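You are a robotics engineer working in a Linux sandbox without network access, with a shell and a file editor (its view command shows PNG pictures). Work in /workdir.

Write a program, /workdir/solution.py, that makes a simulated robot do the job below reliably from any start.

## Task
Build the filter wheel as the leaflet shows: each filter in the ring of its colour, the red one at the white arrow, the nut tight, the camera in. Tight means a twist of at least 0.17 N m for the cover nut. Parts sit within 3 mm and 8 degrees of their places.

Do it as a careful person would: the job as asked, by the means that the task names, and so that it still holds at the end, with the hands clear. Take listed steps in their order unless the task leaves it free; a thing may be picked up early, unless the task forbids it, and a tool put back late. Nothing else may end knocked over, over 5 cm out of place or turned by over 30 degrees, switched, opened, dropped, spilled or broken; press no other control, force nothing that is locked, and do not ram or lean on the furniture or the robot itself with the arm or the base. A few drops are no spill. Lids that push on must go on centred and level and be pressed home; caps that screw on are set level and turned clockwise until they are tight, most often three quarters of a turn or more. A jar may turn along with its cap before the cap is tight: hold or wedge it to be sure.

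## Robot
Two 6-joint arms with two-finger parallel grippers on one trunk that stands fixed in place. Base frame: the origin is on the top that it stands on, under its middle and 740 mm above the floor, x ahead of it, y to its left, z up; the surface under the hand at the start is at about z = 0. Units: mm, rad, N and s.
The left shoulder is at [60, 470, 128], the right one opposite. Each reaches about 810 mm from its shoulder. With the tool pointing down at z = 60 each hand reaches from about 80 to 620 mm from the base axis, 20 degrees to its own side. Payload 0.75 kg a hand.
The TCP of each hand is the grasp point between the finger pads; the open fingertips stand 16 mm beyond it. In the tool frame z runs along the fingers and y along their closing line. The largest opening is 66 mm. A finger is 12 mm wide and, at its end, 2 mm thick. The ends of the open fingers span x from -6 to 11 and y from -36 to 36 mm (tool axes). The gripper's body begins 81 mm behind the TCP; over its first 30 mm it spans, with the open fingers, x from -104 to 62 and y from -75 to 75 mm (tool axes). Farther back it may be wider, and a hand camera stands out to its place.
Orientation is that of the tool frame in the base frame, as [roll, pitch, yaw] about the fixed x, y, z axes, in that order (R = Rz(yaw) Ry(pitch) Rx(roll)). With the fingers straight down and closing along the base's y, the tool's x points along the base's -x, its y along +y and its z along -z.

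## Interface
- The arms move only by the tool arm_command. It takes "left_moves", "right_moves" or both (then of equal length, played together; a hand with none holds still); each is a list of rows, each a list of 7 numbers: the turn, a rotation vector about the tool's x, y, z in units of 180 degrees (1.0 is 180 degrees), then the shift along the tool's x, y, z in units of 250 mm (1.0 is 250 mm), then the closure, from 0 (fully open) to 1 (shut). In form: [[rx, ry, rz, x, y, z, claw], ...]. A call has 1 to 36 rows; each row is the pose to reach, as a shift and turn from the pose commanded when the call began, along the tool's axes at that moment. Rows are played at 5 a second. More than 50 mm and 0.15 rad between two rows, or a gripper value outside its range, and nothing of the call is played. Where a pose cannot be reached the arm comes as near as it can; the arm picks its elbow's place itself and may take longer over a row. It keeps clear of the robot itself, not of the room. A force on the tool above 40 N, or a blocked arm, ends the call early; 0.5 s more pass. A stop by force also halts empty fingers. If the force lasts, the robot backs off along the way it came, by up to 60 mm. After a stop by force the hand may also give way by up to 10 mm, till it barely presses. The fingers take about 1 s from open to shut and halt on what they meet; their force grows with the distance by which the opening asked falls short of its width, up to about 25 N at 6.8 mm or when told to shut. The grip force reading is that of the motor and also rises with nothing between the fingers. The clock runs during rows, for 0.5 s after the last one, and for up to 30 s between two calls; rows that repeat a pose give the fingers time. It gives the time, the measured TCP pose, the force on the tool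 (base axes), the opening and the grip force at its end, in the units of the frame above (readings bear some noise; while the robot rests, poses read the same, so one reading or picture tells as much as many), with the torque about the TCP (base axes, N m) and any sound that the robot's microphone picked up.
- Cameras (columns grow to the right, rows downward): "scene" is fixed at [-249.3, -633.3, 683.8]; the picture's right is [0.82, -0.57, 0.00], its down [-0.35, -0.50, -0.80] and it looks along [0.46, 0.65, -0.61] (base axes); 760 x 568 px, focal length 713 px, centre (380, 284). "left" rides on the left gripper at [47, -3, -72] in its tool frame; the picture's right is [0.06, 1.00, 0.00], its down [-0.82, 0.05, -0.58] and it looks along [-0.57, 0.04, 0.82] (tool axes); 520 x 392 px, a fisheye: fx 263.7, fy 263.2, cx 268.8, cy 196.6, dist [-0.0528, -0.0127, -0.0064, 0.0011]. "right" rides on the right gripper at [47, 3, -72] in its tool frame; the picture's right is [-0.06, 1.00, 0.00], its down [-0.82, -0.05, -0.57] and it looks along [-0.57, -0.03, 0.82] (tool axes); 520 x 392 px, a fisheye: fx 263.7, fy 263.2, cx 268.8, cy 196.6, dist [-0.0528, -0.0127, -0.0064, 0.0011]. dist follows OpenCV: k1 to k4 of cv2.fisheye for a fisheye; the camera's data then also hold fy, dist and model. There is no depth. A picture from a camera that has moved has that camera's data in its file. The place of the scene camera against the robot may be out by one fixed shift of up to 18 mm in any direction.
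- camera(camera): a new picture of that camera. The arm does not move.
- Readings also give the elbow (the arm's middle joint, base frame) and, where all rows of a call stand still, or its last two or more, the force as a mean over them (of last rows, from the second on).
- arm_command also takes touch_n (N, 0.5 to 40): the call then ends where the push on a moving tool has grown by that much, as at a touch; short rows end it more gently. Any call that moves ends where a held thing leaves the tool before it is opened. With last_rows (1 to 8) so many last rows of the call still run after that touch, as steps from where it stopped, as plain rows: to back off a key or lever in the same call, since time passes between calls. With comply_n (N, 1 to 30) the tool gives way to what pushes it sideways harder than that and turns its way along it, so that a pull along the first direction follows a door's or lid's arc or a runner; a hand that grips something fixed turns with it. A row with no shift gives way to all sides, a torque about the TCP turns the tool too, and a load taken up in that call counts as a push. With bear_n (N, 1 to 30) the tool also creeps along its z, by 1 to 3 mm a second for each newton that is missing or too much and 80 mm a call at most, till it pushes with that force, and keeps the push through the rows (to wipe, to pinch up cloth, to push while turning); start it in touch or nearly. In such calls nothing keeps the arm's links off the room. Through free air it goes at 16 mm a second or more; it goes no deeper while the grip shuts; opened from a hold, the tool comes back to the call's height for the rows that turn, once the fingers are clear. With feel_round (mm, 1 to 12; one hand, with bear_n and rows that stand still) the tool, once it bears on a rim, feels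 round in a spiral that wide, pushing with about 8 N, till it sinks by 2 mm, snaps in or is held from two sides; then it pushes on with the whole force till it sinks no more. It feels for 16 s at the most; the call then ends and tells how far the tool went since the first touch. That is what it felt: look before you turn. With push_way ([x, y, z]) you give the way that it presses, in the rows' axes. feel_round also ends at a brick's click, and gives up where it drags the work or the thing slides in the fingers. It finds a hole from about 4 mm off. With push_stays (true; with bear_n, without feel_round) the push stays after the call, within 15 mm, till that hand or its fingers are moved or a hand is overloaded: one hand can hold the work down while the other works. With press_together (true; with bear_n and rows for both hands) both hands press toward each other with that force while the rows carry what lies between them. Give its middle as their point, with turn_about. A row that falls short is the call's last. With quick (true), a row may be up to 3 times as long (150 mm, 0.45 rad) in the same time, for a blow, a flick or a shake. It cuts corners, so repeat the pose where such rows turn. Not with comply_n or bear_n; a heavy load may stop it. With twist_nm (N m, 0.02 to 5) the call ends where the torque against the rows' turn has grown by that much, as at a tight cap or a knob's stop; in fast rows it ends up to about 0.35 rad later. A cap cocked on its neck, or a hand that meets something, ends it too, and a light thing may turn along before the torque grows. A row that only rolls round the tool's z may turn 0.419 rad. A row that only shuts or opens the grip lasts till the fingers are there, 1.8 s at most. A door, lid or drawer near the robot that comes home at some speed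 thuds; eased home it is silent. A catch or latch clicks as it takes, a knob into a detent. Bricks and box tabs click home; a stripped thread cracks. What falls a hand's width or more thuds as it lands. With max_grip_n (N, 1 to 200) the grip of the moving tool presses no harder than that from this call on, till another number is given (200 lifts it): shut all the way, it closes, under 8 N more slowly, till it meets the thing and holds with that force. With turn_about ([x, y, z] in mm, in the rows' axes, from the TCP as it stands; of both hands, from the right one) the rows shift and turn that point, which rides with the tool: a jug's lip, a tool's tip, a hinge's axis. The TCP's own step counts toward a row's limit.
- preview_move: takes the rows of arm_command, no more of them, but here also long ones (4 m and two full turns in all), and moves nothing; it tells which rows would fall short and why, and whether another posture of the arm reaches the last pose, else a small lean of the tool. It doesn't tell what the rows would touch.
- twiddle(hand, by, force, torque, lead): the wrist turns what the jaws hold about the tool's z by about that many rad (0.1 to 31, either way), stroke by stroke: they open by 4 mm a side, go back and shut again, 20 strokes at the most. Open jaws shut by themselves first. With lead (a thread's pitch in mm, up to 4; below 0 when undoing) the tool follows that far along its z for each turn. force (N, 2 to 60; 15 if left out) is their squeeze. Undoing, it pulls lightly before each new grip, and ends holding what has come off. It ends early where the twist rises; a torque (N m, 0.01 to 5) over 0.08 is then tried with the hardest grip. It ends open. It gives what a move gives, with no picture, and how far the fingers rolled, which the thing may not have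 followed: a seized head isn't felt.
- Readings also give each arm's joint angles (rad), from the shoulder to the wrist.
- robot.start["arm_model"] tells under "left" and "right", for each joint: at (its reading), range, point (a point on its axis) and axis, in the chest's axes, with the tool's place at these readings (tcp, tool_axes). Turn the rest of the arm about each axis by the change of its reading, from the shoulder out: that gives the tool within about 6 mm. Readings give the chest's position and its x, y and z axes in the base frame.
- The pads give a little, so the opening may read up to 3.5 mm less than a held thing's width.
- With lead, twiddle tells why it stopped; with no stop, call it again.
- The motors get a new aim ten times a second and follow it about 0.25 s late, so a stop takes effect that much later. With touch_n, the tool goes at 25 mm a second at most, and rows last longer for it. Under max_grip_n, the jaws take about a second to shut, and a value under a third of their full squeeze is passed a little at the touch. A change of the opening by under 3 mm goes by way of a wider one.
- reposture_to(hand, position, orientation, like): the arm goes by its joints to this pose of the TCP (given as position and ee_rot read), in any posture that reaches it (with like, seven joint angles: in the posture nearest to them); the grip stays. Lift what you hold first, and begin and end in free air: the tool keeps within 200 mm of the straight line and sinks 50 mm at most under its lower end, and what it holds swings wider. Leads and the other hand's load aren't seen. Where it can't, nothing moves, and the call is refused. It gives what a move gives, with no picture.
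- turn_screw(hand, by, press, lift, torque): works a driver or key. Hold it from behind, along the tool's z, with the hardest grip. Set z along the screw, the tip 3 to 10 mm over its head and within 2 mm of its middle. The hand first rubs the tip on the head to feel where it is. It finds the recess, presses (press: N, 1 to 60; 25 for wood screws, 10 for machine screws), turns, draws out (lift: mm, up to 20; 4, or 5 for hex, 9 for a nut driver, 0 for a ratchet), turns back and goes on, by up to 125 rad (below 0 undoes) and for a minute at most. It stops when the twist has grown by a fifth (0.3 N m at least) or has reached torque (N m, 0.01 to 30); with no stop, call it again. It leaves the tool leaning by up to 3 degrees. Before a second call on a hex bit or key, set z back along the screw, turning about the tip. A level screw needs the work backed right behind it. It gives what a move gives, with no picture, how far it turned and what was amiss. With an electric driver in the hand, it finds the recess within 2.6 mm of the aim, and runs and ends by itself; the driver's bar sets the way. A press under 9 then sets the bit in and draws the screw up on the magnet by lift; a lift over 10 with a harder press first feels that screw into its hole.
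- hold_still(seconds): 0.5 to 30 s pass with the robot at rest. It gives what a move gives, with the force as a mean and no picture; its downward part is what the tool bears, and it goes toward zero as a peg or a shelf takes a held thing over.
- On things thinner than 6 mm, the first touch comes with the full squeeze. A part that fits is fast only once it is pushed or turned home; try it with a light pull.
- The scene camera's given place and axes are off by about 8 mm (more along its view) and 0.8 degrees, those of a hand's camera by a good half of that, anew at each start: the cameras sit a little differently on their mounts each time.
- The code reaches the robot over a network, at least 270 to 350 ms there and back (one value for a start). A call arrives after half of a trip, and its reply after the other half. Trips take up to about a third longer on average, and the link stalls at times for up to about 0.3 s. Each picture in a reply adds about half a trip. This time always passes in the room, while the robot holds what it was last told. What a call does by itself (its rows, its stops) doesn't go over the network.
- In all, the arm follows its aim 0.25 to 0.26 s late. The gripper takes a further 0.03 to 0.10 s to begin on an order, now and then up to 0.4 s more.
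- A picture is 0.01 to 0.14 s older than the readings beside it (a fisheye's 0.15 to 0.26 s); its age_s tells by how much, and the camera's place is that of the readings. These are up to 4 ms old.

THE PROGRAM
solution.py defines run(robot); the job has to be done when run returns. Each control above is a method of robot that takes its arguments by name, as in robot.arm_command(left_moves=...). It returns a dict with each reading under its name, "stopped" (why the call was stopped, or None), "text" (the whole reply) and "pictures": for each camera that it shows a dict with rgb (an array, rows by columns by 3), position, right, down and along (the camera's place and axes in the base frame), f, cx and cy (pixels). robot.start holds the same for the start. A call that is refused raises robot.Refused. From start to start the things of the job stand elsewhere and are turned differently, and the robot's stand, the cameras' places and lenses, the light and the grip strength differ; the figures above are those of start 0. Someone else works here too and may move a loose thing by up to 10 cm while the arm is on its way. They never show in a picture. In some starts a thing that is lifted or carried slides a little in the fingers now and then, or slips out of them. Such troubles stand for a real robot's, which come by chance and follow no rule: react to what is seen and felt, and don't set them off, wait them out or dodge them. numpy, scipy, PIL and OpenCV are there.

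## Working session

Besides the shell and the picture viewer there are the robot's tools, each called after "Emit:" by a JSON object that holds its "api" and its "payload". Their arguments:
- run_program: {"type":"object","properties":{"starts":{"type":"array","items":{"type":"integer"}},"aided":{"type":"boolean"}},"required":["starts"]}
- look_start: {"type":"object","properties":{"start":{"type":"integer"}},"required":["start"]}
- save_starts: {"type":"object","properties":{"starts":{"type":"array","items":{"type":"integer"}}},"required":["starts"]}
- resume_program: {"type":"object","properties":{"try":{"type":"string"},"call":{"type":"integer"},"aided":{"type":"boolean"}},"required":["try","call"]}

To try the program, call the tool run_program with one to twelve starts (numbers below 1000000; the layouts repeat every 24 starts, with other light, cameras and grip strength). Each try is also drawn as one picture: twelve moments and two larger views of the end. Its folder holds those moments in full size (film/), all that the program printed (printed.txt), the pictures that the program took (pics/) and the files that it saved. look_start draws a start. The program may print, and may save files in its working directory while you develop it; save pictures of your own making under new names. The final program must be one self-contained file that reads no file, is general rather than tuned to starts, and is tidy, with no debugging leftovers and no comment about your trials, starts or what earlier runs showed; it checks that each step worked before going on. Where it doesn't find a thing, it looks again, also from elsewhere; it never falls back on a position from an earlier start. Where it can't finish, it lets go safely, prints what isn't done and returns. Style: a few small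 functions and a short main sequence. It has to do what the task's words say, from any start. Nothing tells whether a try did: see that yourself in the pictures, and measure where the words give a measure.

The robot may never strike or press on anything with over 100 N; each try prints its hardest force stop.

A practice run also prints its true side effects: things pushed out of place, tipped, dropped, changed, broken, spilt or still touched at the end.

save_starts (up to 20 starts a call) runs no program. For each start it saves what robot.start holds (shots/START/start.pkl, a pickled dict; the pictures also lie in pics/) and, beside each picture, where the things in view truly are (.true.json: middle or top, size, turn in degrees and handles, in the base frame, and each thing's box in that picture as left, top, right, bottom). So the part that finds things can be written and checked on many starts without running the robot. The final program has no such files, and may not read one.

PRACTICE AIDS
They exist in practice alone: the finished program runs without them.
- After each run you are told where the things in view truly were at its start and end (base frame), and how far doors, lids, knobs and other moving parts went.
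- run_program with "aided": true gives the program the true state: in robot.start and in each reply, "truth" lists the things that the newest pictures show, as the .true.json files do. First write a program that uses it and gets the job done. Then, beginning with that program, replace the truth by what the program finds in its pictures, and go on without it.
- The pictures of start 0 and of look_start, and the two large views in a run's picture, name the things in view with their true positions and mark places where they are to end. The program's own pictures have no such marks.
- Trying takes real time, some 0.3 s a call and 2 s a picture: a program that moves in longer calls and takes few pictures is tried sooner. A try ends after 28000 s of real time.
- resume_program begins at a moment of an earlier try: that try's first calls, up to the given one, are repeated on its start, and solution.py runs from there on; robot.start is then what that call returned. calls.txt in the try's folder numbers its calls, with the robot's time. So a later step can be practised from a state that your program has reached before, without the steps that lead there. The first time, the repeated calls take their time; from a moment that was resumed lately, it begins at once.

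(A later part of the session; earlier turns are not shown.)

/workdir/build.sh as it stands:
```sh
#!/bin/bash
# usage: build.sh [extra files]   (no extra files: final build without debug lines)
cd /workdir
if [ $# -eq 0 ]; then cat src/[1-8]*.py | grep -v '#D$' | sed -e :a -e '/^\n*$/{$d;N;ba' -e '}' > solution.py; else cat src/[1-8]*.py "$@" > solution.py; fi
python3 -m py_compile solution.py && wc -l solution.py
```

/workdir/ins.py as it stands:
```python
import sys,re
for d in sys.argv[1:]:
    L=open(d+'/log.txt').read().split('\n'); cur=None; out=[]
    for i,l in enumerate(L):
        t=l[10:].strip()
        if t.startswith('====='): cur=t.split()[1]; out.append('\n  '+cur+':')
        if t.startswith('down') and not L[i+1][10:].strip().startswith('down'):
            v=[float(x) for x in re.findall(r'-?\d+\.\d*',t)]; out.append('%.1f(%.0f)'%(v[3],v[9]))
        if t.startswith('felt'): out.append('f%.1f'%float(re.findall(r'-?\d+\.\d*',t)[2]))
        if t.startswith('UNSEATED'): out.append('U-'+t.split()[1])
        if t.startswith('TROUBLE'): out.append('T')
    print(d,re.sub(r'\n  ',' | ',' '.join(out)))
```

Emit:
{"api": "run_program", "payload": {"starts": [17,18,20,21], "aided": true}}

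```text
start 17: the program ran to its end; ended at 2062 s after 1075 calls; force stops 0; side effects: none; picture: runs/033_start17/film.png
truly, at the start (base frame, mm): filter disc middle [285.0, 128.0, 20.0], turned -40.0 degrees; red filter middle [222.0, 312.0, 15.0], turned 135.0 degrees; yellow filter middle [154.0, 212.0, 11.0], turned -141.0 degrees; green filter middle [419.0, 258.0, 6.0], turned -32.0 degrees; blue filter middle [253.0, 238.0, 15.0], turned -90.0 degrees; purple filter middle [319.0, 309.0, 15.0], turned 54.0 degrees; wheel cover middle [188.0, -229.0, 25.0], turned -180.0 degrees; planet camera middle [397.0, -279.0, 30.0], turned -180.0 degrees; cover nut middle [210.0, -345.0, 17.0], turned -90.0 degrees; filter wheel leaflet middle [492.0, -22.0, 133.0], turned -90.0 degrees; wheel housing middle [265.0, -40.0, 39.0], turned -90.0 degrees; filter wheel board middle [265.0, -40.0, 5.0], turned -90.0 degrees; yellow plug middle [378.0, -466.0, 7.0], turned -90.0 degrees; yellow lead middle [263.0, -498.0, 3.0]
truly, at the end (base frame, mm): filter disc middle [268.0, -35.0, 28.0], turned -92.0 degrees; red filter middle [225.0, -33.0, 25.0], turned 127.0 degrees; yellow filter middle [254.0, -74.0, 25.0], turned -78.0 degrees; green filter middle [301.0, -61.0, 25.0], turned -83.0 degrees; blue filter middle [302.0, -11.0, 25.0], turned -168.0 degrees; purple filter middle [256.0, 6.0, 25.0], turned 75.0 degrees; wheel cover middle [277.0, -35.0, 41.0], turned -91.0 degrees; planet camera middle [226.0, -33.0, 74.0], turned 138.0 degrees; cover nut middle [268.0, -34.0, 63.0], turned -30.0 degrees; yellow plug middle [378.0, -466.0, 7.0], turned -90.0 degrees; yellow plug middle [378.0, -530.0, 7.0], turned -90.0 degrees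; yellow lead middle [263.0, -498.0, 3.0]; red plug middle [376.0, -591.0, 7.0], turned -90.0 degrees; red plug middle [376.0, -655.0, 7.0], turned -90.0 degrees; red lead middle [263.0, -623.0, 3.0]; green plug middle [378.0, -716.0, 7.0], turned -90.0 degrees
Trying again: dropped on purpose
Trying again: dropped on purpose
Trying again: dropped on purpose
Trying again: dropped on purpose
Trying again: dropped on purpose
Trying again: dropped on purpose
Trying again: dropped on purpose
Trying again: dropped on purpose
Trying again: dropped on purpose
The filter wheel is built.

start 18: the program ran to its end; ended at 2171 s after 1126 calls; force stops 0; side effects: none; picture: runs/033_start18/film.png
truly, at the start (base frame, mm): filter disc middle [285.0, 127.0, 20.0], turned -40.0 degrees; red filter middle [203.0, 285.0, 15.0], turned -90.0 degrees; yellow filter middle [193.0, 195.0, 15.0], turned -90.0 degrees; green filter middle [410.0, 290.0, 6.0], turned -64.0 degrees; blue filter middle [253.0, 238.0, 15.0], turned -90.0 degrees; purple filter middle [260.0, 333.0, 11.0], turned 114.0 degrees; wheel cover middle [129.0, -250.0, 22.0], turned 176.0 degrees; planet camera middle [290.0, -394.0, 39.0], turned -7.0 degrees; cover nut middle [198.0, -399.0, 17.0], turned -60.0 degrees; wheel housing middle [264.0, -40.0, 39.0], turned -90.0 degrees; filter wheel board middle [265.0, -40.0, 5.0], turned -90.0 degrees; filter wheel leaflet middle [503.0, -46.0, 133.0], turned -89.0 degrees; yellow plug middle [377.0, -466.0, 7.0], turned -90.0 degrees; yellow lead middle [263.0, -498.0, 3.0]; yellow plug middle [377.0, -530.0, 7.0], turned -90.0 degrees
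truly, at the end (base frame, mm): filter disc middle [266.0, -39.0, 28.0], turned -91.0 degrees; red filter middle [223.0, -39.0, 25.0], turned 10.0 degrees; yellow filter middle [252.0, -79.0, 25.0], turned -131.0 degrees; green filter middle [299.0, -65.0, 25.0], turned -177.0 degrees; blue filter middle [299.0, -15.0, 25.0], turned -120.0 degrees; purple filter middle [253.0, 0.0, 25.0], turned -60.0 degrees; wheel cover middle [275.0, -39.0, 41.0], turned -90.0 degrees; planet camera middle [224.0, -38.0, 74.0], turned -2.0 degrees; cover nut middle [266.0, -39.0, 63.0], turned -94.0 degrees; yellow plug middle [377.0, -466.0, 7.0], turned -90.0 degrees; yellow plug middle [377.0, -530.0, 7.0], turned -90.0 degrees; yellow lead middle [263.0, -498.0, 3.0]; red plug middle [376.0, -591.0, 7.0], turned -90.0 degrees; red plug middle [376.0, -655.0, 7.0], turned -90.0 degrees; red lead middle [263.0, -623.0, 3.0]; green plug middle [378.0, -716.0, 7.0], turned -90.0 degrees
Trying again: the disc part is no longer where it was
Trying again: dropped on purpose
Trying again: dropped on purpose
Trying again: dropped on purpose
Trying again: dropped on purpose
Trying again: dropped on purpose
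Trying again: dropped on purpose
Trying again: dropped on purpose
Trying again: dropped on purpose
Trying again: dropped on purpose
The filter wheel is built.

start 20: the program ran to its end; ended at 2942 s after 1388 calls; force stops 0; side effects: none; picture: runs/033_start20/film.png
truly, at the start (base frame, mm): filter disc middle [285.0, 227.0, 20.0], turned -40.0 degrees; red filter middle [262.0, 511.0, 6.0], turned -60.0 degrees; yellow filter middle [57.0, 273.0, 6.0], turned -136.0 degrees; green filter middle [320.0, 340.0, 15.0], turned -90.0 degrees; blue filter middle [253.0, 338.0, 15.0], turned -90.0 degrees; purple filter middle [263.0, 395.0, 15.0], turned 54.0 degrees; wheel cover middle [269.0, -118.0, 25.0], turned -90.0 degrees; planet camera middle [262.0, -349.0, 20.0], turned -171.0 degrees; cover nut middle [182.0, -268.0, 17.0], turned -87.0 degrees; red plug middle [376.0, -491.0, 7.0], turned -90.0 degrees; yellow plug middle [377.0, -430.0, 7.0], turned -90.0 degrees; red plug middle [376.0, -555.0, 7.0], turned -90.0 degrees; yellow plug middle [377.0, -366.0, 7.0], turned -90.0 degrees; green plug middle [378.0, -616.0, 7.0], turned -90.0 degrees; red lead middle [263.0, -523.0, 3.0]; yellow lead middle [263.0, -398.0, 3.0]
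truly, at the end (base frame, mm): filter disc middle [267.0, 63.0, 28.0], turned -90.0 degrees; red filter middle [225.0, 64.0, 25.0], turned -70.0 degrees; yellow filter middle [253.0, 23.0, 25.0], turned -14.0 degrees; green filter middle [301.0, 38.0, 25.0], turned -119.0 degrees; blue filter middle [301.0, 87.0, 25.0], turned -21.0 degrees; purple filter middle [253.0, 103.0, 25.0], turned 25.0 degrees; wheel cover middle [276.0, 63.0, 41.0], turned -90.0 degrees; planet camera middle [224.0, 64.0, 74.0], turned -35.0 degrees; cover nut middle [267.0, 63.0, 63.0], turned -41.0 degrees; red plug middle [376.0, -491.0, 7.0], turned -90.0 degrees; yellow plug middle [377.0, -430.0, 7.0], turned -90.0 degrees; red plug middle [376.0, -555.0, 7.0], turned -90.0 degrees; yellow plug middle [377.0, -366.0, 7.0], turned -89.0 degrees; red lead middle [263.0, -523.0, 3.0]; yellow lead middle [263.0, -398.0, 3.0]; green plug middle [378.0, -616.0, 7.0], turned -90.0 degrees
Trying again: dropped on purpose
Trying again: dropped on purpose
Trying again: dropped on purpose
Trying again: the green part is no longer where it was
Trying again: dropped on purpose
Trying again: dropped on purpose
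Trying again: there is no room to grip the yellow part
Trying again: the yellow part is nowhere to be seen
Trying again: the yellow part is nowhere to be seen
Trying again: the yellow part is no longer where it was
Trying again: dropped on purpose
Trying again: dropped on purpose
Trying again: dropped on purpose
Trying again: dropped on purpose
The filter wheel is built.

start 21: the program ran to its end; ended at 1884 s after 976 calls; force stops 0; side effects: none; picture: runs/033_start21/film.png
truly, at the start (base frame, mm): filter disc middle [285.0, 177.0, 20.0], turned -40.0 degrees; red filter middle [219.0, 379.0, 12.0], turned 35.0 degrees; yellow filter middle [156.0, 252.0, 11.0], turned 69.0 degrees; green filter middle [320.0, 290.0, 15.0], turned -90.0 degrees; blue filter middle [253.0, 288.0, 15.0], turned -90.0 degrees; purple filter middle [420.0, 440.0, 6.0], turned 41.0 degrees; wheel cover middle [269.0, -168.0, 25.0], turned -90.0 degrees; planet camera middle [309.0, -393.0, 19.0], turned -177.0 degrees; cover nut middle [194.0, -339.0, 17.0], turned 143.0 degrees; filter wheel leaflet middle [508.0, -10.0, 133.0], turned -91.0 degrees; wheel housing middle [264.0, 10.0, 39.0], turned -90.0 degrees; filter wheel board middle [265.0, 10.0, 5.0], turned -90.0 degrees; yellow plug middle [377.0, -416.0, 7.0], turned -85.0 degrees; yellow lead middle [263.0, -449.0, 3.0]
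truly, at the end (base frame, mm): wheel cover middle [276.0, 14.0, 41.0], turned -91.0 degrees; planet camera middle [225.0, 15.0, 74.0], turned -99.0 degrees; cover nut middle [267.0, 15.0, 63.0], turned -161.0 degrees; yellow plug middle [377.0, -480.0, 7.0], turned -90.0 degrees; yellow plug middle [377.0, -416.0, 7.0], turned -85.0 degrees; red plug middle [376.0, -541.0, 7.0], turned -90.0 degrees; yellow lead middle [263.0, -449.0, 3.0]; red plug middle [376.0, -605.0, 7.0], turned -90.0 degrees; red lead middle [263.0, -573.0, 3.0]; green plug middle [378.0, -666.0, 7.0], turned -90.0 degrees; wiring chart middle [634.0, -760.0, 133.0], turned -90.0 degrees
Trying again: dropped on purpose
Trying again: dropped on purpose
Trying again: dropped on purpose
Trying again: dropped on purpose
Trying again: dropped on purpose
Trying again: dropped on purpose
Trying again: dropped on purpose
Trying again: dropped on purpose
Trying again: dropped on purpose
The filter wheel is built.
```

```bash
cd /workdir && grep -E "DROPPED|TROUBLE|UNSEATED|find |no clear|cost|hover" runs/033_start20/log.txt | sed -n '/DROPPED yellow/,/DROPPED red/p' | cut -c1-150; for s in 17 18 20 21; do grep -E "DROPPED (cover|nut|camera|disc)|no clear|UNSEATED" runs/033_start$s/log.txt | cut -c1-120; done; python3 ins.py runs/033* | cut -c1-400
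```

```text
 464  924 DROPPED yellow [156.8 147.7  87.8] ([119.0, 145.0, 6.0], 27.0, 180, [0.0, 13.0])
 464  924 TROUBLE dropped on purpose
 478  955 find yellow [157.8 147.8  15.2] 0.07 err [28.5  2.3  9.8] tilt 8.1/180 0 | err [0.5 0.7 3.4] tilt 177.0/180 | err [ 127.2 -121.6   21.3] til
 482  970 find yellow [121.8 147.2   8.3] 0.70 err [-1.6 -1.6 -1.2] tilt 175.5/180 2 | err [-1.6 -0.7  2.7] tilt 176.3/180 | err [-2.1 -1.4  3.3] tilt
 482  970 cost 1386.7
 482  970 cost 1079.7
 482  970 cost 147.9
 482  970 TROUBLE there is no room to grip the yellow part
 493 1006 find yellow [119.7 144.9   3.7] 0.72 err [-1.6 -0.8 -0.8] tilt 176.5/180 2 | err [-1.4 -1.   1.2] tilt 176.8/180 | err [-1.4 -0.1  2.2] tilt
 493 1006 cost 1383.2
 493 1006 cost 1074.1
 496 1006 cost 30.4 lean 135.2 [298.5 318.6  23.4]
 496 1006 no clear way
 501 1028 hover 0.67 0.73 err [-1.4 -0.7  0.9] tilt 178.1/180
 523 1068 find yellow [293.8 312.3  23. ] 0.45 err [-4.9 -0.7 -3.7] tilt 98.0/90 2 | err [-5.3 -2.1 -5.3] tilt 92.8/90 | err [-5.4 -2.2 -7. ] tilt 98.
 548 1134 find yellow [295.3 312.4  25.3] 0.60 err [-3.5  1.8 -0.5] tilt 101.2/90 2 | err [-3.1  1.3  0.1] tilt 89.4/90 | err [-3.9  1.6 -0.9] tilt 10
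 548 1134 cost 308.5
 548 1134 cost 139.1
 549 1134 cost 4.1 lean 100.3 [211.3 235.7  23.5]
 552 1154 hover 0.49 0.38 err [-3.4  1.4 -0.7] tilt 102.5/90
 572 1189 find yellow [205.5 232.6  24.5] 0.41 err [-1.9  0.9 -0.4] tilt 89.2/90 2 | err [-2.2  0.3  0.5] tilt 86.1/90 | err [-5.4 -1.1 -1.7] tilt 84.
 596 1250 find yellow [204.3 230.6  24.3] 0.40 err [-2.2  0.5  1. ] tilt 89.4/90 2 | err [-5.1 -4.7 -5.3] tilt 82.0/90 | err [-1.7  0.7 -0.5] tilt 88.
 621 1318 find yellow [ 377.  -426.2   14.5] 0.30 err [ 162.6 -659.9  -10.6] tilt 73.8/90 1 | err [ 160.7 -601.7   -5.8] tilt 87.6/90 | err [ 161.  -5
 625 1338 find yellow [ 373.  -369.1   15.1] 0.38 err [ 160.5 -601.    -4.2] tilt 84.5/90 1 | err [ 163.1 -658.7    3. ] tilt 86.7/90 | err [ 163.4 -5
 629 1360 find yellow [ 375.9 -426.1   23.5] 0.33 err [ 158.2 -658.5   -6.7] tilt 90.1/90 1 | err [ 160.8 -659.8    0. ] tilt 98.3/90 | err [ 158.9 -5
 633 1381 find yellow [ 371.2 -364.4   17.9] 0.32 err [ 162.9 -598.5   -7.3] tilt 94.9/90 1 | err [ 163.3 -597.8   -0.2] tilt 86.5/90 | err [ 162.8 -6
 637 1401 find yellow [ 375.6 -423.6   22.6] 0.35 err [ 162.7 -658.7  -11.1] tilt 98.8/90 2 | err [ 161.5 -661.    -0.1] tilt 103.5/90 | err [ 161.7 -
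 637 1401 TROUBLE the yellow part is nowhere to be seen
 644 1424 find yellow [205.5 232.6  24.5] 0.55 err [-2.1  1.1  1.5] tilt 100.5/90 2 | err [-4.1 -0.4  1.4] tilt 96.2/90 | err [-4.8 -1.3 -0.9] tilt 83
 668 1486 find yellow [204.2 230.7  25. ] 0.52 err [-3.1 -0.4  0.2] tilt 90.9/90 2 | err [-2.5  0.2  1.6] tilt 93.5/90 | err [-1.3 -0.2 -2. ] tilt 86.
 695 1556 find yellow [ 510.5 -358.3   25.8] 0.28 err [ 270.4 -578.     1.7] tilt 81.4/90 1 | err [ 284.  -629.3    1.1] tilt 91.3/90 | err [ 270.3 -5
 704 1589 find yellow [ 496.6 -395.5   22.1] 0.09 err [ 291.6 -632.     7.9] tilt 84.7/90 0 | err [ 221.4 -728.4   -6. ] tilt 101.4/90 | err [ 259.1 -
 713 1621 find yellow [ 434.9 -495.2   14.2] 0.04 err [ 221.1 -725.7   -0.2] tilt 78.4/90 0 | err [ 227.4 -855.4   -3.9] tilt 103.4/90 | err [ 166.3 -
 719 1646 find yellow [ 442.2 -622.1   15.4] 0.06 err [ 231.2 -858.6   -0.7] tilt 61.9/90 0 | err [ 307.1 -765.5  -13.2] tilt 43.9/90
 729 1675 find yellow [ 521.  -531.3    6.9] 0.06 err [ 306.3 -767.4  -11.8] tilt 36.4/90 0 | err [ 275.7 -797.4   -8. ] tilt 173.0/90 | err [ 273.9 -
 729 1675 TROUBLE the yellow part is nowhere to be seen
 737 1702 find yellow [205.5 232.6  24.5] 0.60 err [-3.1 -0.   0.5] tilt 82.7/90 2 | err [-3.8  0.1 -1.5] tilt 94.2/90 | err [-2.   0.2 -0.5] tilt 86.
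 737 1702 cost 127.3
 742 1702 cost 12.3 lean 36.7 [294.6 353.4   7.4]
 744 1718 hover 0.32 0.26 err [-2.8 -0.   1.1] tilt 82.1/90
 744 1718 TROUBLE the yellow part is no longer where it was
 752 1737 find yellow [203.1 230.9  25.2] 0.74 err [-2.4  0.4  0.8] tilt 95.9/90 2 | err [-2.6  0.2  0.7] tilt 93.5/90 | err [-4.5 -1.2  2.2] tilt 97.
 752 1737 cost 205.8
 753 1737 cost 11.8 lean 45.8 [294.6 353.4   7.4]
 753 1737 no clear way
 758 1758 hover 0.61 0.66 err [-2.6  0.6  1. ] tilt 94.6/90
 787 1810 find yellow [295.3 354.4  14.8] 0.77 err [-3.1  1.2 -1.5] tilt 2.7/0 2 | err [-3.1  1.  -1.1] tilt 1.4/0 | err [-1.9  1.5 -1.6] tilt 16.5/0
 788 1810 cost 1.9 lean 0.0 None
 790 1821 hover 0.76 0.79 err [-3.1  0.8 -1. ] tilt 2.2/0
 830 1888 find red [255.3 515.6   3.9] 0.81 err [-2.5 -0.3  2.3] tilt 1.3/0 2 | err [-2.4 -0.1  1.8] tilt 0.6/0 | err [-3.2 -0.5  4. ] tilt 2.3/0
 831 1888 cost 6.4 lean 0.0 None
 833 1895 hover 0.78 0.82 err [-2.6 -0.2  2.1] tilt 1.3/0
 845 1916 DROPPED red [233.  157.9  43.5] ([231.0, 162.0, 15.0], -74.0, 0, [9.0, 22.0])
  98  234 DROPPED disc [265.8 -18.6  89.7] ([256.0, 30.0, 36.0], -84.0, 0, [25.0, 46.0])
 423  849 no clear way
 678 1332 DROPPED cover [ 222.9 -146.2   81.5] ([230.0, -144.0, 35.0], -143.0, 10, [3.0, 67.0])
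 799 1557 DROPPED nut [ 224.7 -272.8   46.9] ([216.0, -259.0, 22.0], -160.0, 90, [5.0, 38.0])
1017 1959 DROPPED camera [224.5 -32.3  98.2] ([225.0, -33.0, 74.0], -140.0, 0, [44.0, 104.0])
 108  260 DROPPED disc [269.8 -19.   89.2] ([267.0, 7.0, 36.0], -73.0, 0, [25.0, 46.0])
 614 1208 no clear way
 661 1316 no clear way
 730 1450 DROPPED cover [ 181.1 -172.6   78.3] ([181.0, -183.0, 25.0], -152.0, 0, [9.0, 40.0])
 848 1662 DROPPED nut [ 257.5 -132.7   63.6] ([252.0, -133.0, 17.0], -49.0, 0, [9.0, 24.0])
1035 2004 DROPPED camera [ 261.4 -198.1   99.2] ([219.0, -151.0, 28.0], 37.0, 90, [2.0, 53.0])
1054 2042 no clear way
  94  232 DROPPED disc [268.2  80.9  90.5] ([267.0, 107.0, 36.0], -74.0, 0, [25.0, 46.0])
 496 1006 no clear way
 753 1737 no clear way
 922 2064 DROPPED cover [265.  -48.1  93.4] ([271.0, -54.0, 36.0], -90.0, 9, [7.0, 65.0])
1036 2284 DROPPED nut [232.6 -75.7  65.5] ([229.0, -79.0, 17.0], -77.0, 0, [9.0, 24.0])
1300 2768 DROPPED camera [221.7 -36.   95.9] ([266.0, -90.0, 28.0], -137.0, 90, [2.0, 53.0])
  96  228 DROPPED disc [266.6   9.9  93.9] ([266.0, 11.0, 28.0], -90.0, 0, [17.0, 38.0])
 584 1135 DROPPED cover [263.6  18.7  91.5] ([271.0, 15.0, 69.0], -93.0, 25, [10.0, 128.0])
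 707 1376 DROPPED nut [ 210.9 -266.7   45.1] ([223.0, -262.0, 22.0], 114.0, 90, [5.0, 38.0])
 919 1783 DROPPED camera [219.9 -83.1  99.7] ([218.0, -85.0, 39.0], -95.0, 0, [9.0, 69.0])
runs/033_start17  | disc: T  | disc: 1.4(10)  | disc: -0.5(11)  | purple: T  | purple: -0.3(10)  | blue: T  | blue: 3.0(6) 2.7(7) 2.4(7) -0.7(10)  | green: T  | green: 0.3(9)  | green: 1.8(6)  | green: 0.1(10)  | yellow: T  | yellow: -0.3(10)  | red: T  | red: -1.3(10)  | cover: T  | cover: 14.9(21)  | cover: 0.5(12)  | nut: T  | nut: -0.3(8)  | nut: 6.1(7)  | camera: T  | camera: -0.6(7)
runs/033_start18  | disc: T  | disc: T  | disc: 0.7(12)  | disc: 36.8(8) f-0.6  | purple: T  | purple: -0.2(7)  | blue: T  | blue: -0.8(7)  | green: T  | green: -3.0(7)  | green: 3.5(8) 3.1(7) 3.9(6) 2.2(9) 4.0(7) 4.3(6) 2.0(9)  | yellow: T  | yellow: -0.2(8)  | red: T  | red: 0.2(9)  | red: 1.4(8)  | red: 0.2(6)  | cover: T  | cover: 0.3(13)  | nut: 0.1(14)  | nut: T  | nut: 5.7(7)  | camera: T  
runs/033_start20  | disc: T  | disc: 1.1(11)  | disc: 0.3(9)  | purple: T  | purple: -0.8(9)  | blue: T  | blue: 3.5(6) 3.4(8) 3.5(6) -0.5(9)  | green: T  | green: T  | green: -0.2(6)  | yellow: T  | yellow: T  | yellow: -0.5(15)  | yellow: 1.0(9)  | yellow: T  | yellow: T  | yellow: T  | yellow: 1.2(13)  | yellow: -0.2(9)  | red: T  | red: -0.3(9)  | cover: T  | cover: 0.9(12)  | cover: 0.7(6)  |
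runs/033_start21  | disc: T  | disc: 1.4(14)  | disc: 0.4(7)  | purple: T  | purple: 0.5(11)  | blue: T  | blue: -0.0(11)  | green: T  | green: -0.1(10)  | yellow: T  | yellow: -0.3(7)  | red: T  | red: -0.2(10)  | cover: T  | cover: 0.4(10)  | cover: 0.5(9)  | nut: T  | nut: -0.8(10)  | nut: 6.0(8)  | camera: 1.8(6)  | camera: T  | camera: -0.9(9)
```

```bash
cd /workdir && ./build.sh dbg.py && rm -rf src_033 && cp -r src src_033
```

```text
1339 solution.py
```

Emit:
{"api": "run_program", "payload": {"starts": [58,59,61,62,67,70,71,73,74,75], "aided": true}}

```text
start 58: the program ran to its end; ended at 1153 s after 627 calls; force stops 0; side effects: none; picture: runs/034_start58/film.png
truly, at the start (base frame, mm): filter disc middle [285.0, 178.0, 20.0], turned -40.0 degrees; red filter middle [208.0, 411.0, 6.0], turned 38.0 degrees; yellow filter middle [94.0, 211.0, 6.0], turned -134.0 degrees; green filter middle [320.0, 290.0, 15.0], turned -90.0 degrees; blue filter middle [253.0, 288.0, 15.0], turned -90.0 degrees; purple filter middle [432.0, 355.0, 6.0], turned -15.0 degrees; wheel cover middle [269.0, -168.0, 25.0], turned -90.0 degrees; planet camera middle [317.0, -317.0, 39.0], turned 158.0 degrees; cover nut middle [187.0, -326.0, 17.0], turned 139.0 degrees; filter wheel leaflet middle [507.0, -37.0, 133.0], turned -89.0 degrees; wheel housing middle [264.0, 10.0, 39.0], turned -90.0 degrees; filter wheel board middle [265.0, 10.0, 5.0], turned -90.0 degrees; yellow plug middle [378.0, -416.0, 7.0], turned -90.0 degrees
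truly, at the end (base frame, mm): filter disc middle [268.0, 12.0, 28.0], turned -91.0 degrees; red filter middle [226.0, 13.0, 25.0], turned 38.0 degrees; yellow filter middle [254.0, -27.0, 25.0], turned -125.0 degrees; green filter middle [302.0, -12.0, 25.0], turned -140.0 degrees; blue filter middle [302.0, 36.0, 25.0], turned -52.0 degrees; purple filter middle [255.0, 53.0, 25.0], turned -37.0 degrees; wheel cover middle [277.0, 12.0, 41.0], turned -90.0 degrees; planet camera middle [225.0, 13.0, 74.0], turned -176.0 degrees; cover nut middle [267.0, 13.0, 63.0], turned 78.0 degrees; yellow plug middle [378.0, -480.0, 7.0], turned -90.0 degrees; yellow plug middle [378.0, -416.0, 7.0], turned -90.0 degrees; red plug middle [376.0, -541.0, 7.0], turned -90.0 degrees; yellow lead middle [263.0, -448.0, 3.0]; red plug middle [376.0, -605.0, 7.0], turned -90.0 degrees; red lead middle [263.0, -573.0, 3.0]; green plug middle [378.0, -666.0, 7.0], turned -90.0 degrees
The filter wheel is built.

start 59: the program ran to its end; ended at 1116 s after 597 calls; force stops 0; side effects: none; picture: runs/034_start59/film.png
truly, at the start (base frame, mm): filter disc middle [285.0, 227.0, 20.0], turned -40.0 degrees; red filter middle [214.0, 410.0, 15.0], turned 178.0 degrees; yellow filter middle [193.0, 295.0, 15.0], turned -90.0 degrees; green filter middle [443.0, 348.0, 6.0], turned 42.0 degrees; blue filter middle [253.0, 338.0, 15.0], turned -90.0 degrees; purple filter middle [247.0, 522.0, 6.0], turned 47.0 degrees; wheel cover middle [164.0, -136.0, 25.0], turned 104.0 degrees; planet camera middle [428.0, -285.0, 30.0], turned 148.0 degrees; cover nut middle [113.0, -337.0, 8.0], turned 115.0 degrees; filter wheel leaflet middle [501.0, 8.0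, 133.0], turned -92.0 degrees; wheel housing middle [264.0, 60.0, 39.0], turned -90.0 degrees; filter wheel board middle [265.0, 60.0, 5.0], turned -90.0 degrees; yellow plug middle [377.0, -366.0, 7.0], turned -90.0 degrees; yellow lead middle [263.0, -398.0, 3.0]; yellow plug middle [377.0, -430.0, 7.0], turned -90.0 degrees
truly, at the end (base frame, mm): filter disc middle [267.0, 62.0, 28.0], turned -90.0 degrees; red filter middle [225.0, 62.0, 25.0], turned 95.0 degrees; yellow filter middle [254.0, 22.0, 25.0], turned 170.0 degrees; green filter middle [301.0, 36.0, 25.0], turned 58.0 degrees; blue filter middle [301.0, 86.0, 25.0], turned -168.0 degrees; purple filter middle [255.0, 102.0, 25.0], turned -73.0 degrees; wheel cover middle [276.0, 62.0, 41.0], turned -90.0 degrees; planet camera middle [225.0, 63.0, 74.0], turned -120.0 degrees; cover nut middle [267.0, 62.0, 63.0], turned 124.0 degrees; red plug middle [376.0, -491.0, 7.0], turned -90.0 degrees; yellow plug middle [377.0, -430.0, 7.0], turned -90.0 degrees; red plug middle [376.0, -555.0, 7.0], turned -90.0 degrees; yellow plug middle [377.0, -366.0, 7.0], turned -90.0 degrees; red lead middle [263.0, -523.0, 3.0]; yellow lead middle [263.0, -398.0, 3.0]; green plug middle [378.0, -616.0, 7.0], turned -90.0 degrees
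The filter wheel is built.

start 61: the program ran to its end; ended at 1370 s after 751 calls; force stops 0; side effects: none; picture: runs/034_start61/film.png
truly, at the start (base frame, mm): filter disc middle [285.0, 227.0, 20.0], turned -40.0 degrees; red filter middle [198.0, 427.0, 12.0], turned -140.0 degrees; yellow filter middle [11.0, 288.0, 6.0], turned 178.0 degrees; green filter middle [320.0, 340.0, 15.0], turned -90.0 degrees; blue filter middle [253.0, 338.0, 15.0], turned -90.0 degrees; purple filter middle [308.0, 408.0, 15.0], turned 56.0 degrees; wheel cover middle [221.0, -131.0, 25.0], turned -7.0 degrees; planet camera middle [321.0, -276.0, 39.0], turned 5.0 degrees; cover nut middle [233.0, -247.0, 17.0], turned 0.0 degrees; wheel housing middle [264.0, 60.0, 39.0], turned -90.0 degrees; filter wheel board middle [265.0, 60.0, 5.0], turned -90.0 degrees; filter wheel leaflet middle [503.0, 51.0, 133.0], turned -94.0 degrees; yellow plug middle [377.0, -366.0, 7.0], turned -90.0 degrees; yellow lead middle [263.0, -398.0, 3.0]
truly, at the end (base frame, mm): filter disc middle [268.0, 67.0, 28.0], turned -92.0 degrees; red filter middle [225.0, 69.0, 25.0], turned 116.0 degrees; yellow filter middle [253.0, 28.0, 25.0], turned -119.0 degrees; green filter middle [300.0, 41.0, 25.0], turned -136.0 degrees; blue filter middle [302.0, 91.0, 25.0], turned -174.0 degrees; purple filter middle [255.0, 108.0, 25.0], turned -3.0 degrees; wheel cover middle [276.0, 67.0, 41.0], turned -92.0 degrees; planet camera middle [225.0, 69.0, 74.0], turned 43.0 degrees; cover nut middle [268.0, 67.0, 63.0], turned -50.0 degrees; red plug middle [376.0, -491.0, 7.0], turned -90.0 degrees; yellow plug middle [377.0, -430.0, 7.0], turned -90.0 degrees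; red plug middle [376.0, -555.0, 7.0], turned -90.0 degrees; yellow plug middle [377.0, -366.0, 7.0], turned -90.0 degrees; red lead middle [263.0, -523.0, 3.0]; yellow lead middle [263.0, -398.0, 3.0]; green plug middle [378.0, -616.0, 7.0], turned -90.0 degrees
Trying again: the disc part is nowhere to be seen
The filter wheel is built.

start 62: the program ran to its end; ended at 1265 s after 704 calls; force stops 1, the hardest at 40 N; side effects: none; picture: runs/034_start62/film.png
truly, at the start (base frame, mm): filter disc middle [285.0, 127.0, 20.0], turned -40.0 degrees; red filter middle [192.0, 303.0, 15.0], turned 160.0 degrees; yellow filter middle [99.0, 168.0, 6.0], turned 26.0 degrees; green filter middle [315.0, 274.0, 15.0], turned -168.0 degrees; blue filter middle [253.0, 274.0, 15.0], turned 106.0 degrees; purple filter middle [155.0, 366.0, 6.0], turned -123.0 degrees; wheel cover middle [148.0, -271.0, 23.0], turned 60.0 degrees; planet camera middle [328.0, -359.0, 39.0], turned -91.0 degrees; cover nut middle [223.0, -412.0, 8.0], turned 135.0 degrees; filter wheel leaflet middle [499.0, -125.0, 133.0], turned -88.0 degrees; wheel housing middle [264.0, -40.0, 39.0], turned -90.0 degrees; filter wheel board middle [265.0, -40.0, 5.0], turned -90.0 degrees; yellow plug middle [377.0, -466.0, 7.0], turned -90.0 degrees; yellow lead middle [263.0, -498.0, 3.0]; yellow plug middle [377.0, -530.0, 7.0], turned -90.0 degrees
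truly, at the end (base frame, mm): filter disc middle [267.0, -35.0, 28.0], turned -92.0 degrees; red filter middle [225.0, -34.0, 25.0], turned 47.0 degrees; yellow filter middle [253.0, -75.0, 25.0], turned 28.0 degrees; green filter middle [300.0, -61.0, 25.0], turned 160.0 degrees; blue filter middle [301.0, -12.0, 25.0], turned 5.0 degrees; purple filter middle [255.0, 4.0, 25.0], turned 97.0 degrees; wheel cover middle [276.0, -35.0, 41.0], turned -92.0 degrees; planet camera middle [225.0, -33.0, 74.0], turned -65.0 degrees; cover nut middle [267.0, -35.0, 63.0], turned -146.0 degrees; yellow plug middle [377.0, -466.0, 7.0], turned -90.0 degrees; yellow plug middle [377.0, -530.0, 7.0], turned -90.0 degrees; yellow lead middle [263.0, -498.0, 3.0]; red plug middle [376.0, -591.0, 7.0], turned -90.0 degrees; red plug middle [376.0, -655.0, 7.0], turned -90.0 degrees; red lead middle [263.0, -623.0, 3.0]; green plug middle [378.0, -716.0, 7.0], turned -90.0 degrees
Trying again: the right hand was stopped in row 2 (right hand): the held thing left the tool; the commanded pose is now the measured one
Trying again: the right hand was stopped in row 7 (right hand): the force on the tool changed by as much as was asked; the commanded pose now lies on the row's line, as far along as the tool got
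The filter wheel is built.

start 67: the program ran to its end; ended at 1033 s after 571 calls; force stops 0; side effects: none; picture: runs/034_start67/film.png
truly, at the start (base frame, mm): filter disc middle [285.0, 128.0, 20.0], turned -40.0 degrees; red filter middle [116.0, 235.0, 6.0], turned 153.0 degrees; yellow filter middle [71.0, 145.0, 6.0], turned -96.0 degrees; green filter middle [320.0, 240.0, 15.0], turned -90.0 degrees; blue filter middle [253.0, 238.0, 15.0], turned -90.0 degrees; purple filter middle [217.0, 296.0, 15.0], turned 159.0 degrees; wheel cover middle [269.0, -218.0, 25.0], turned -90.0 degrees; planet camera middle [395.0, -352.0, 30.0], turned 162.0 degrees; cover nut middle [213.0, -375.0, 17.0], turned -62.0 degrees; filter wheel leaflet middle [488.0, -62.0, 133.0], turned -90.0 degrees; wheel housing middle [265.0, -40.0, 39.0], turned -90.0 degrees; filter wheel board middle [265.0, -40.0, 5.0], turned -90.0 degrees; yellow plug middle [378.0, -466.0, 7.0], turned -90.0 degrees; yellow lead middle [263.0, -498.0, 3.0]; yellow plug middle [378.0, -530.0, 7.0], turned -90.0 degrees
truly, at the end (base frame, mm): filter disc middle [267.0, -39.0, 28.0], turned -90.0 degrees; red filter middle [225.0, -39.0, 25.0], turned -132.0 degrees; yellow filter middle [253.0, -79.0, 25.0], turned -64.0 degrees; green filter middle [300.0, -63.0, 25.0], turned -85.0 degrees; blue filter middle [300.0, -14.0, 25.0], turned -46.0 degrees; purple filter middle [253.0, 1.0, 25.0], turned 146.0 degrees; wheel cover middle [276.0, -38.0, 41.0], turned -90.0 degrees; planet camera middle [225.0, -38.0, 74.0], turned -94.0 degrees; cover nut middle [266.0, -38.0, 63.0], turned -100.0 degrees; yellow plug middle [378.0, -466.0, 7.0], turned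 -90.0 degrees; yellow plug middle [378.0, -530.0, 7.0], turned -90.0 degrees; yellow lead middle [263.0, -498.0, 3.0]; red plug middle [376.0, -591.0, 7.0], turned -90.0 degrees; red plug middle [376.0, -655.0, 7.0], turned -90.0 degrees; red lead middle [263.0, -623.0, 3.0]; green plug middle [378.0, -716.0, 7.0], turned -90.0 degrees
Trying again: the purple part is no longer where it was
The filter wheel is built.

start 70: the program ran to its end; ended at 1147 s after 647 calls; force stops 0; side effects: none; picture: runs/034_start70/film.png
truly, at the start (base frame, mm): filter disc middle [285.0, 128.0, 20.0], turned -40.0 degrees; red filter middle [188.0, 308.0, 15.0], turned -135.0 degrees; yellow filter middle [96.0, 23.0, 6.0], turned 8.0 degrees; green filter middle [320.0, 240.0, 15.0], turned -90.0 degrees; blue filter middle [253.0, 238.0, 15.0], turned -90.0 degrees; purple filter middle [249.0, 367.0, 6.0], turned -63.0 degrees; wheel cover middle [269.0, -218.0, 25.0], turned -90.0 degrees; planet camera middle [334.0, -337.0, 39.0], turned 20.0 degrees; cover nut middle [203.0, -375.0, 17.0], turned 145.0 degrees; filter wheel leaflet middle [496.0, -58.0, 133.0], turned -90.0 degrees; wheel housing middle [265.0, -40.0, 39.0], turned -90.0 degrees; filter wheel board middle [265.0, -40.0, 5.0], turned -90.0 degrees; yellow plug middle [378.0, -466.0, 7.0], turned -90.0 degrees; yellow lead middle [263.0, -498.0, 3.0]; yellow plug middle [378.0, -530.0, 7.0], turned -90.0 degrees; red plug middle [376.0, -591.0, 7.0], turned -90.0 degrees
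truly, at the end (base frame, mm): filter disc middle [267.0, -38.0, 28.0], turned -88.0 degrees; red filter middle [224.0, -40.0, 25.0], turned 9.0 degrees; yellow filter middle [255.0, -79.0, 25.0], turned 79.0 degrees; green filter middle [301.0, -62.0, 25.0], turned -118.0 degrees; blue filter middle [299.0, -12.0, 25.0], turned 137.0 degrees; purple filter middle [252.0, 1.0, 25.0], turned -134.0 degrees; wheel cover middle [276.0, -38.0, 41.0], turned -90.0 degrees; planet camera middle [224.0, -37.0, 74.0], turned 65.0 degrees; cover nut middle [266.0, -38.0, 63.0], turned 117.0 degrees; yellow plug middle [378.0, -466.0, 7.0], turned -90.0 degrees; yellow plug middle [378.0, -530.0, 7.0], turned -90.0 degrees; yellow lead middle [263.0, -498.0, 3.0]; red plug middle [376.0, -591.0, 7.0], turned -90.0 degrees; red plug middle [376.0, -655.0, 7.0], turned -90.0 degrees; red lead middle [263.0, -623.0, 3.0]; green plug middle [378.0, -716.0, 7.0], turned -90.0 degrees
Trying again: the left hand was stopped in row 10 (left hand): the held thing left the tool; the commanded pose is now the measured one
The filter wheel is built.

start 71: the program ran to its end; ended at 1170 s after 627 calls; force stops 0; side effects: none; picture: runs/034_start71/film.png
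truly, at the start (base frame, mm): filter disc middle [285.0, 127.0, 20.0], turned -40.0 degrees; red filter middle [167.0, 325.0, 13.0], turned 10.0 degrees; yellow filter middle [107.0, 171.0, 6.0], turned 117.0 degrees; green filter middle [320.0, 240.0, 15.0], turned -90.0 degrees; blue filter middle [253.0, 238.0, 15.0], turned -90.0 degrees; purple filter middle [239.0, 325.0, 13.0], turned 130.0 degrees; wheel cover middle [99.0, -202.0, 20.0], turned 87.0 degrees; planet camera middle [331.0, -327.0, 39.0], turned -138.0 degrees; cover nut middle [183.0, -329.0, 17.0], turned -153.0 degrees; filter wheel leaflet middle [501.0, -161.0, 133.0], turned -88.0 degrees; wheel housing middle [264.0, -40.0, 39.0], turned -90.0 degrees; filter wheel board middle [265.0, -40.0, 5.0], turned -90.0 degrees; yellow plug middle [377.0, -466.0, 7.0], turned -90.0 degrees; yellow lead middle [263.0, -498.0, 3.0]; yellow plug middle [377.0, -530.0, 7.0], turned -90.0 degrees
truly, at the end (base frame, mm): filter disc middle [267.0, -37.0, 28.0], turned -91.0 degrees; red filter middle [224.0, -37.0, 25.0], turned 55.0 degrees; yellow filter middle [253.0, -77.0, 25.0], turned 114.0 degrees; green filter middle [300.0, -63.0, 25.0], turned -124.0 degrees; blue filter middle [300.0, -13.0, 25.0], turned 172.0 degrees; purple filter middle [254.0, 2.0, 25.0], turned -52.0 degrees; wheel cover middle [276.0, -36.0, 41.0], turned -90.0 degrees; planet camera middle [225.0, -36.0, 74.0], turned -122.0 degrees; cover nut middle [266.0, -37.0, 63.0], turned 172.0 degrees; yellow plug middle [377.0, -466.0, 7.0], turned -90.0 degrees; yellow plug middle [377.0, -530.0, 7.0], turned -90.0 degrees; red plug middle [376.0, -591.0, 7.0], turned -90.0 degrees; yellow lead middle [263.0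, -498.0, 3.0]; red plug middle [376.0, -655.0, 7.0], turned -90.0 degrees; red lead middle [263.0, -623.0, 3.0]; green plug middle [378.0, -716.0, 7.0], turned -90.0 degrees
Trying again: the cover part is no longer where it was
Trying again: the right hand was stopped in row 1 (right hand): the held thing left the tool; the commanded pose is now the measured one
The filter wheel is built.

start 73: the program ran to its end; ended at 1172 s after 657 calls; force stops 0; side effects: none; picture: runs/034_start73/film.png
truly, at the start (base frame, mm): filter disc middle [309.0, 227.0, 20.0], turned -109.0 degrees; red filter middle [217.0, 505.0, 6.0], turned 161.0 degrees; yellow filter middle [89.0, 208.0, 6.0], turned -97.0 degrees; green filter middle [313.0, 391.0, 15.0], turned -120.0 degrees; blue filter middle [253.0, 338.0, 15.0], turned -90.0 degrees; purple filter middle [258.0, 425.0, 13.0], turned -172.0 degrees; wheel cover middle [225.0, -123.0, 25.0], turned -77.0 degrees; planet camera middle [359.0, -259.0, 39.0], turned 106.0 degrees; cover nut middle [189.0, -295.0, 17.0], turned -43.0 degrees; wheel housing middle [264.0, 60.0, 39.0], turned -90.0 degrees; filter wheel board middle [265.0, 60.0, 5.0], turned -90.0 degrees; filter wheel leaflet middle [506.0, 67.0, 133.0], turned -89.0 degrees; yellow plug middle [377.0, -366.0, 7.0], turned -90.0 degrees; yellow lead middle [263.0, -398.0, 3.0]
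truly, at the end (base frame, mm): wheel cover middle [271.0, 57.0, 41.0], turned -91.0 degrees; planet camera middle [220.0, 58.0, 74.0], turned 120.0 degrees; cover nut middle [262.0, 57.0, 63.0], turned -51.0 degrees; red plug middle [376.0, -491.0, 7.0], turned -90.0 degrees; yellow plug middle [377.0, -430.0, 7.0], turned -90.0 degrees; red plug middle [376.0, -555.0, 7.0], turned -90.0 degrees; yellow plug middle [377.0, -366.0, 7.0], turned -90.0 degrees; red lead middle [263.0, -523.0, 3.0]; yellow lead middle [263.0, -398.0, 3.0]; green plug middle [378.0, -616.0, 7.0], turned -90.0 degrees; wiring chart middle [634.0, -710.0, 133.0], turned -90.0 degrees
Trying again: the nut slips out of the fingers
The filter wheel is built.

start 74: the program ran to its end; ended at 1124 s after 619 calls; force stops 0; side effects: none; picture: runs/034_start74/film.png
truly, at the start (base frame, mm): filter disc middle [285.0, 128.0, 20.0], turned -40.0 degrees; red filter middle [188.0, 295.0, 15.0], turned 35.0 degrees; yellow filter middle [193.0, 195.0, 15.0], turned -90.0 degrees; green filter middle [320.0, 240.0, 15.0], turned -90.0 degrees; blue filter middle [253.0, 238.0, 15.0], turned -90.0 degrees; purple filter middle [292.0, 391.0, 6.0], turned -156.0 degrees; wheel cover middle [269.0, -218.0, 25.0], turned -90.0 degrees; planet camera middle [323.0, -377.0, 39.0], turned 89.0 degrees; cover nut middle [186.0, -368.0, 17.0], turned 167.0 degrees; filter wheel leaflet middle [501.0, -90.0, 133.0], turned -90.0 degrees; wheel housing middle [265.0, -40.0, 39.0], turned -90.0 degrees; filter wheel board middle [265.0, -40.0, 5.0], turned -90.0 degrees; yellow plug middle [378.0, -466.0, 7.0], turned -90.0 degrees; yellow lead middle [263.0, -498.0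, 3.0]; yellow plug middle [378.0, -530.0, 7.0], turned -90.0 degrees
truly, at the end (base frame, mm): filter disc middle [267.0, -38.0, 28.0], turned -91.0 degrees; red filter middle [225.0, -38.0, 25.0], turned 90.0 degrees; yellow filter middle [253.0, -78.0, 25.0], turned -106.0 degrees; green filter middle [300.0, -64.0, 25.0], turned -134.0 degrees; blue filter middle [301.0, -14.0, 25.0], turned 160.0 degrees; purple filter middle [254.0, 2.0, 25.0], turned 85.0 degrees; wheel cover middle [276.0, -39.0, 41.0], turned -90.0 degrees; planet camera middle [224.0, -39.0, 74.0], turned 142.0 degrees; cover nut middle [266.0, -38.0, 63.0], turned 172.0 degrees; yellow plug middle [378.0, -466.0, 7.0], turned -90.0 degrees; yellow plug middle [378.0, -530.0, 7.0], turned -90.0 degrees; yellow lead middle [263.0, -498.0, 3.0]; red plug middle [376.0, -591.0, 7.0], turned -90.0 degrees; red plug middle [376.0, -655.0, 7.0], turned -90.0 degrees; red lead middle [263.0, -623.0, 3.0]; green plug middle [378.0, -716.0, 7.0], turned -90.0 degrees
Trying again: the disc part is no longer where it was
The filter wheel is built.

start 75: the program ran to its end; ended at 1202 s after 686 calls; force stops 0; side effects: none; picture: runs/034_start75/film.png
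truly, at the start (base frame, mm): filter disc middle [285.0, 128.0, 20.0], turned -40.0 degrees; red filter middle [188.0, 318.0, 15.0], turned 12.0 degrees; yellow filter middle [112.0, 49.0, 6.0], turned -123.0 degrees; green filter middle [320.0, 240.0, 15.0], turned -90.0 degrees; blue filter middle [253.0, 238.0, 15.0], turned -90.0 degrees; purple filter middle [292.0, 393.0, 6.0], turned 46.0 degrees; wheel cover middle [147.0, -231.0, 23.0], turned -120.0 degrees; planet camera middle [317.0, -385.0, 39.0], turned 52.0 degrees; cover nut middle [191.0, -388.0, 17.0], turned 88.0 degrees; filter wheel leaflet middle [492.0, -49.0, 133.0], turned -89.0 degrees; wheel housing middle [265.0, -40.0, 39.0], turned -90.0 degrees; filter wheel board middle [265.0, -40.0, 5.0], turned -90.0 degrees; yellow plug middle [378.0, -466.0, 7.0], turned -90.0 degrees; yellow lead middle [263.0, -498.0, 3.0]; yellow plug middle [378.0, -530.0, 7.0], turned -90.0 degrees
truly, at the end (base frame, mm): filter disc middle [267.0, -36.0, 28.0], turned -92.0 degrees; red filter middle [224.0, -34.0, 25.0], turned -146.0 degrees; yellow filter middle [252.0, -76.0, 25.0], turned -47.0 degrees; green filter middle [300.0, -62.0, 25.0], turned -113.0 degrees; blue filter middle [301.0, -13.0, 25.0], turned -147.0 degrees; purple filter middle [255.0, 4.0, 25.0], turned -11.0 degrees; wheel cover middle [276.0, -36.0, 41.0], turned -91.0 degrees; planet camera middle [224.0, -34.0, 74.0], turned 102.0 degrees; cover nut middle [266.0, -36.0, 63.0], turned 63.0 degrees; yellow plug middle [378.0, -466.0, 7.0], turned -90.0 degrees; yellow plug middle [378.0, -530.0, 7.0], turned -90.0 degrees; red plug middle [376.0, -591.0, 7.0], turned -90.0 degrees; yellow lead middle [263.0, -498.0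, 3.0]; red plug middle [376.0, -655.0, 7.0], turned -90.0 degrees; red lead middle [263.0, -623.0, 3.0]; green plug middle [378.0, -716.0, 7.0], turned -90.0 degrees
The filter wheel is built.
```

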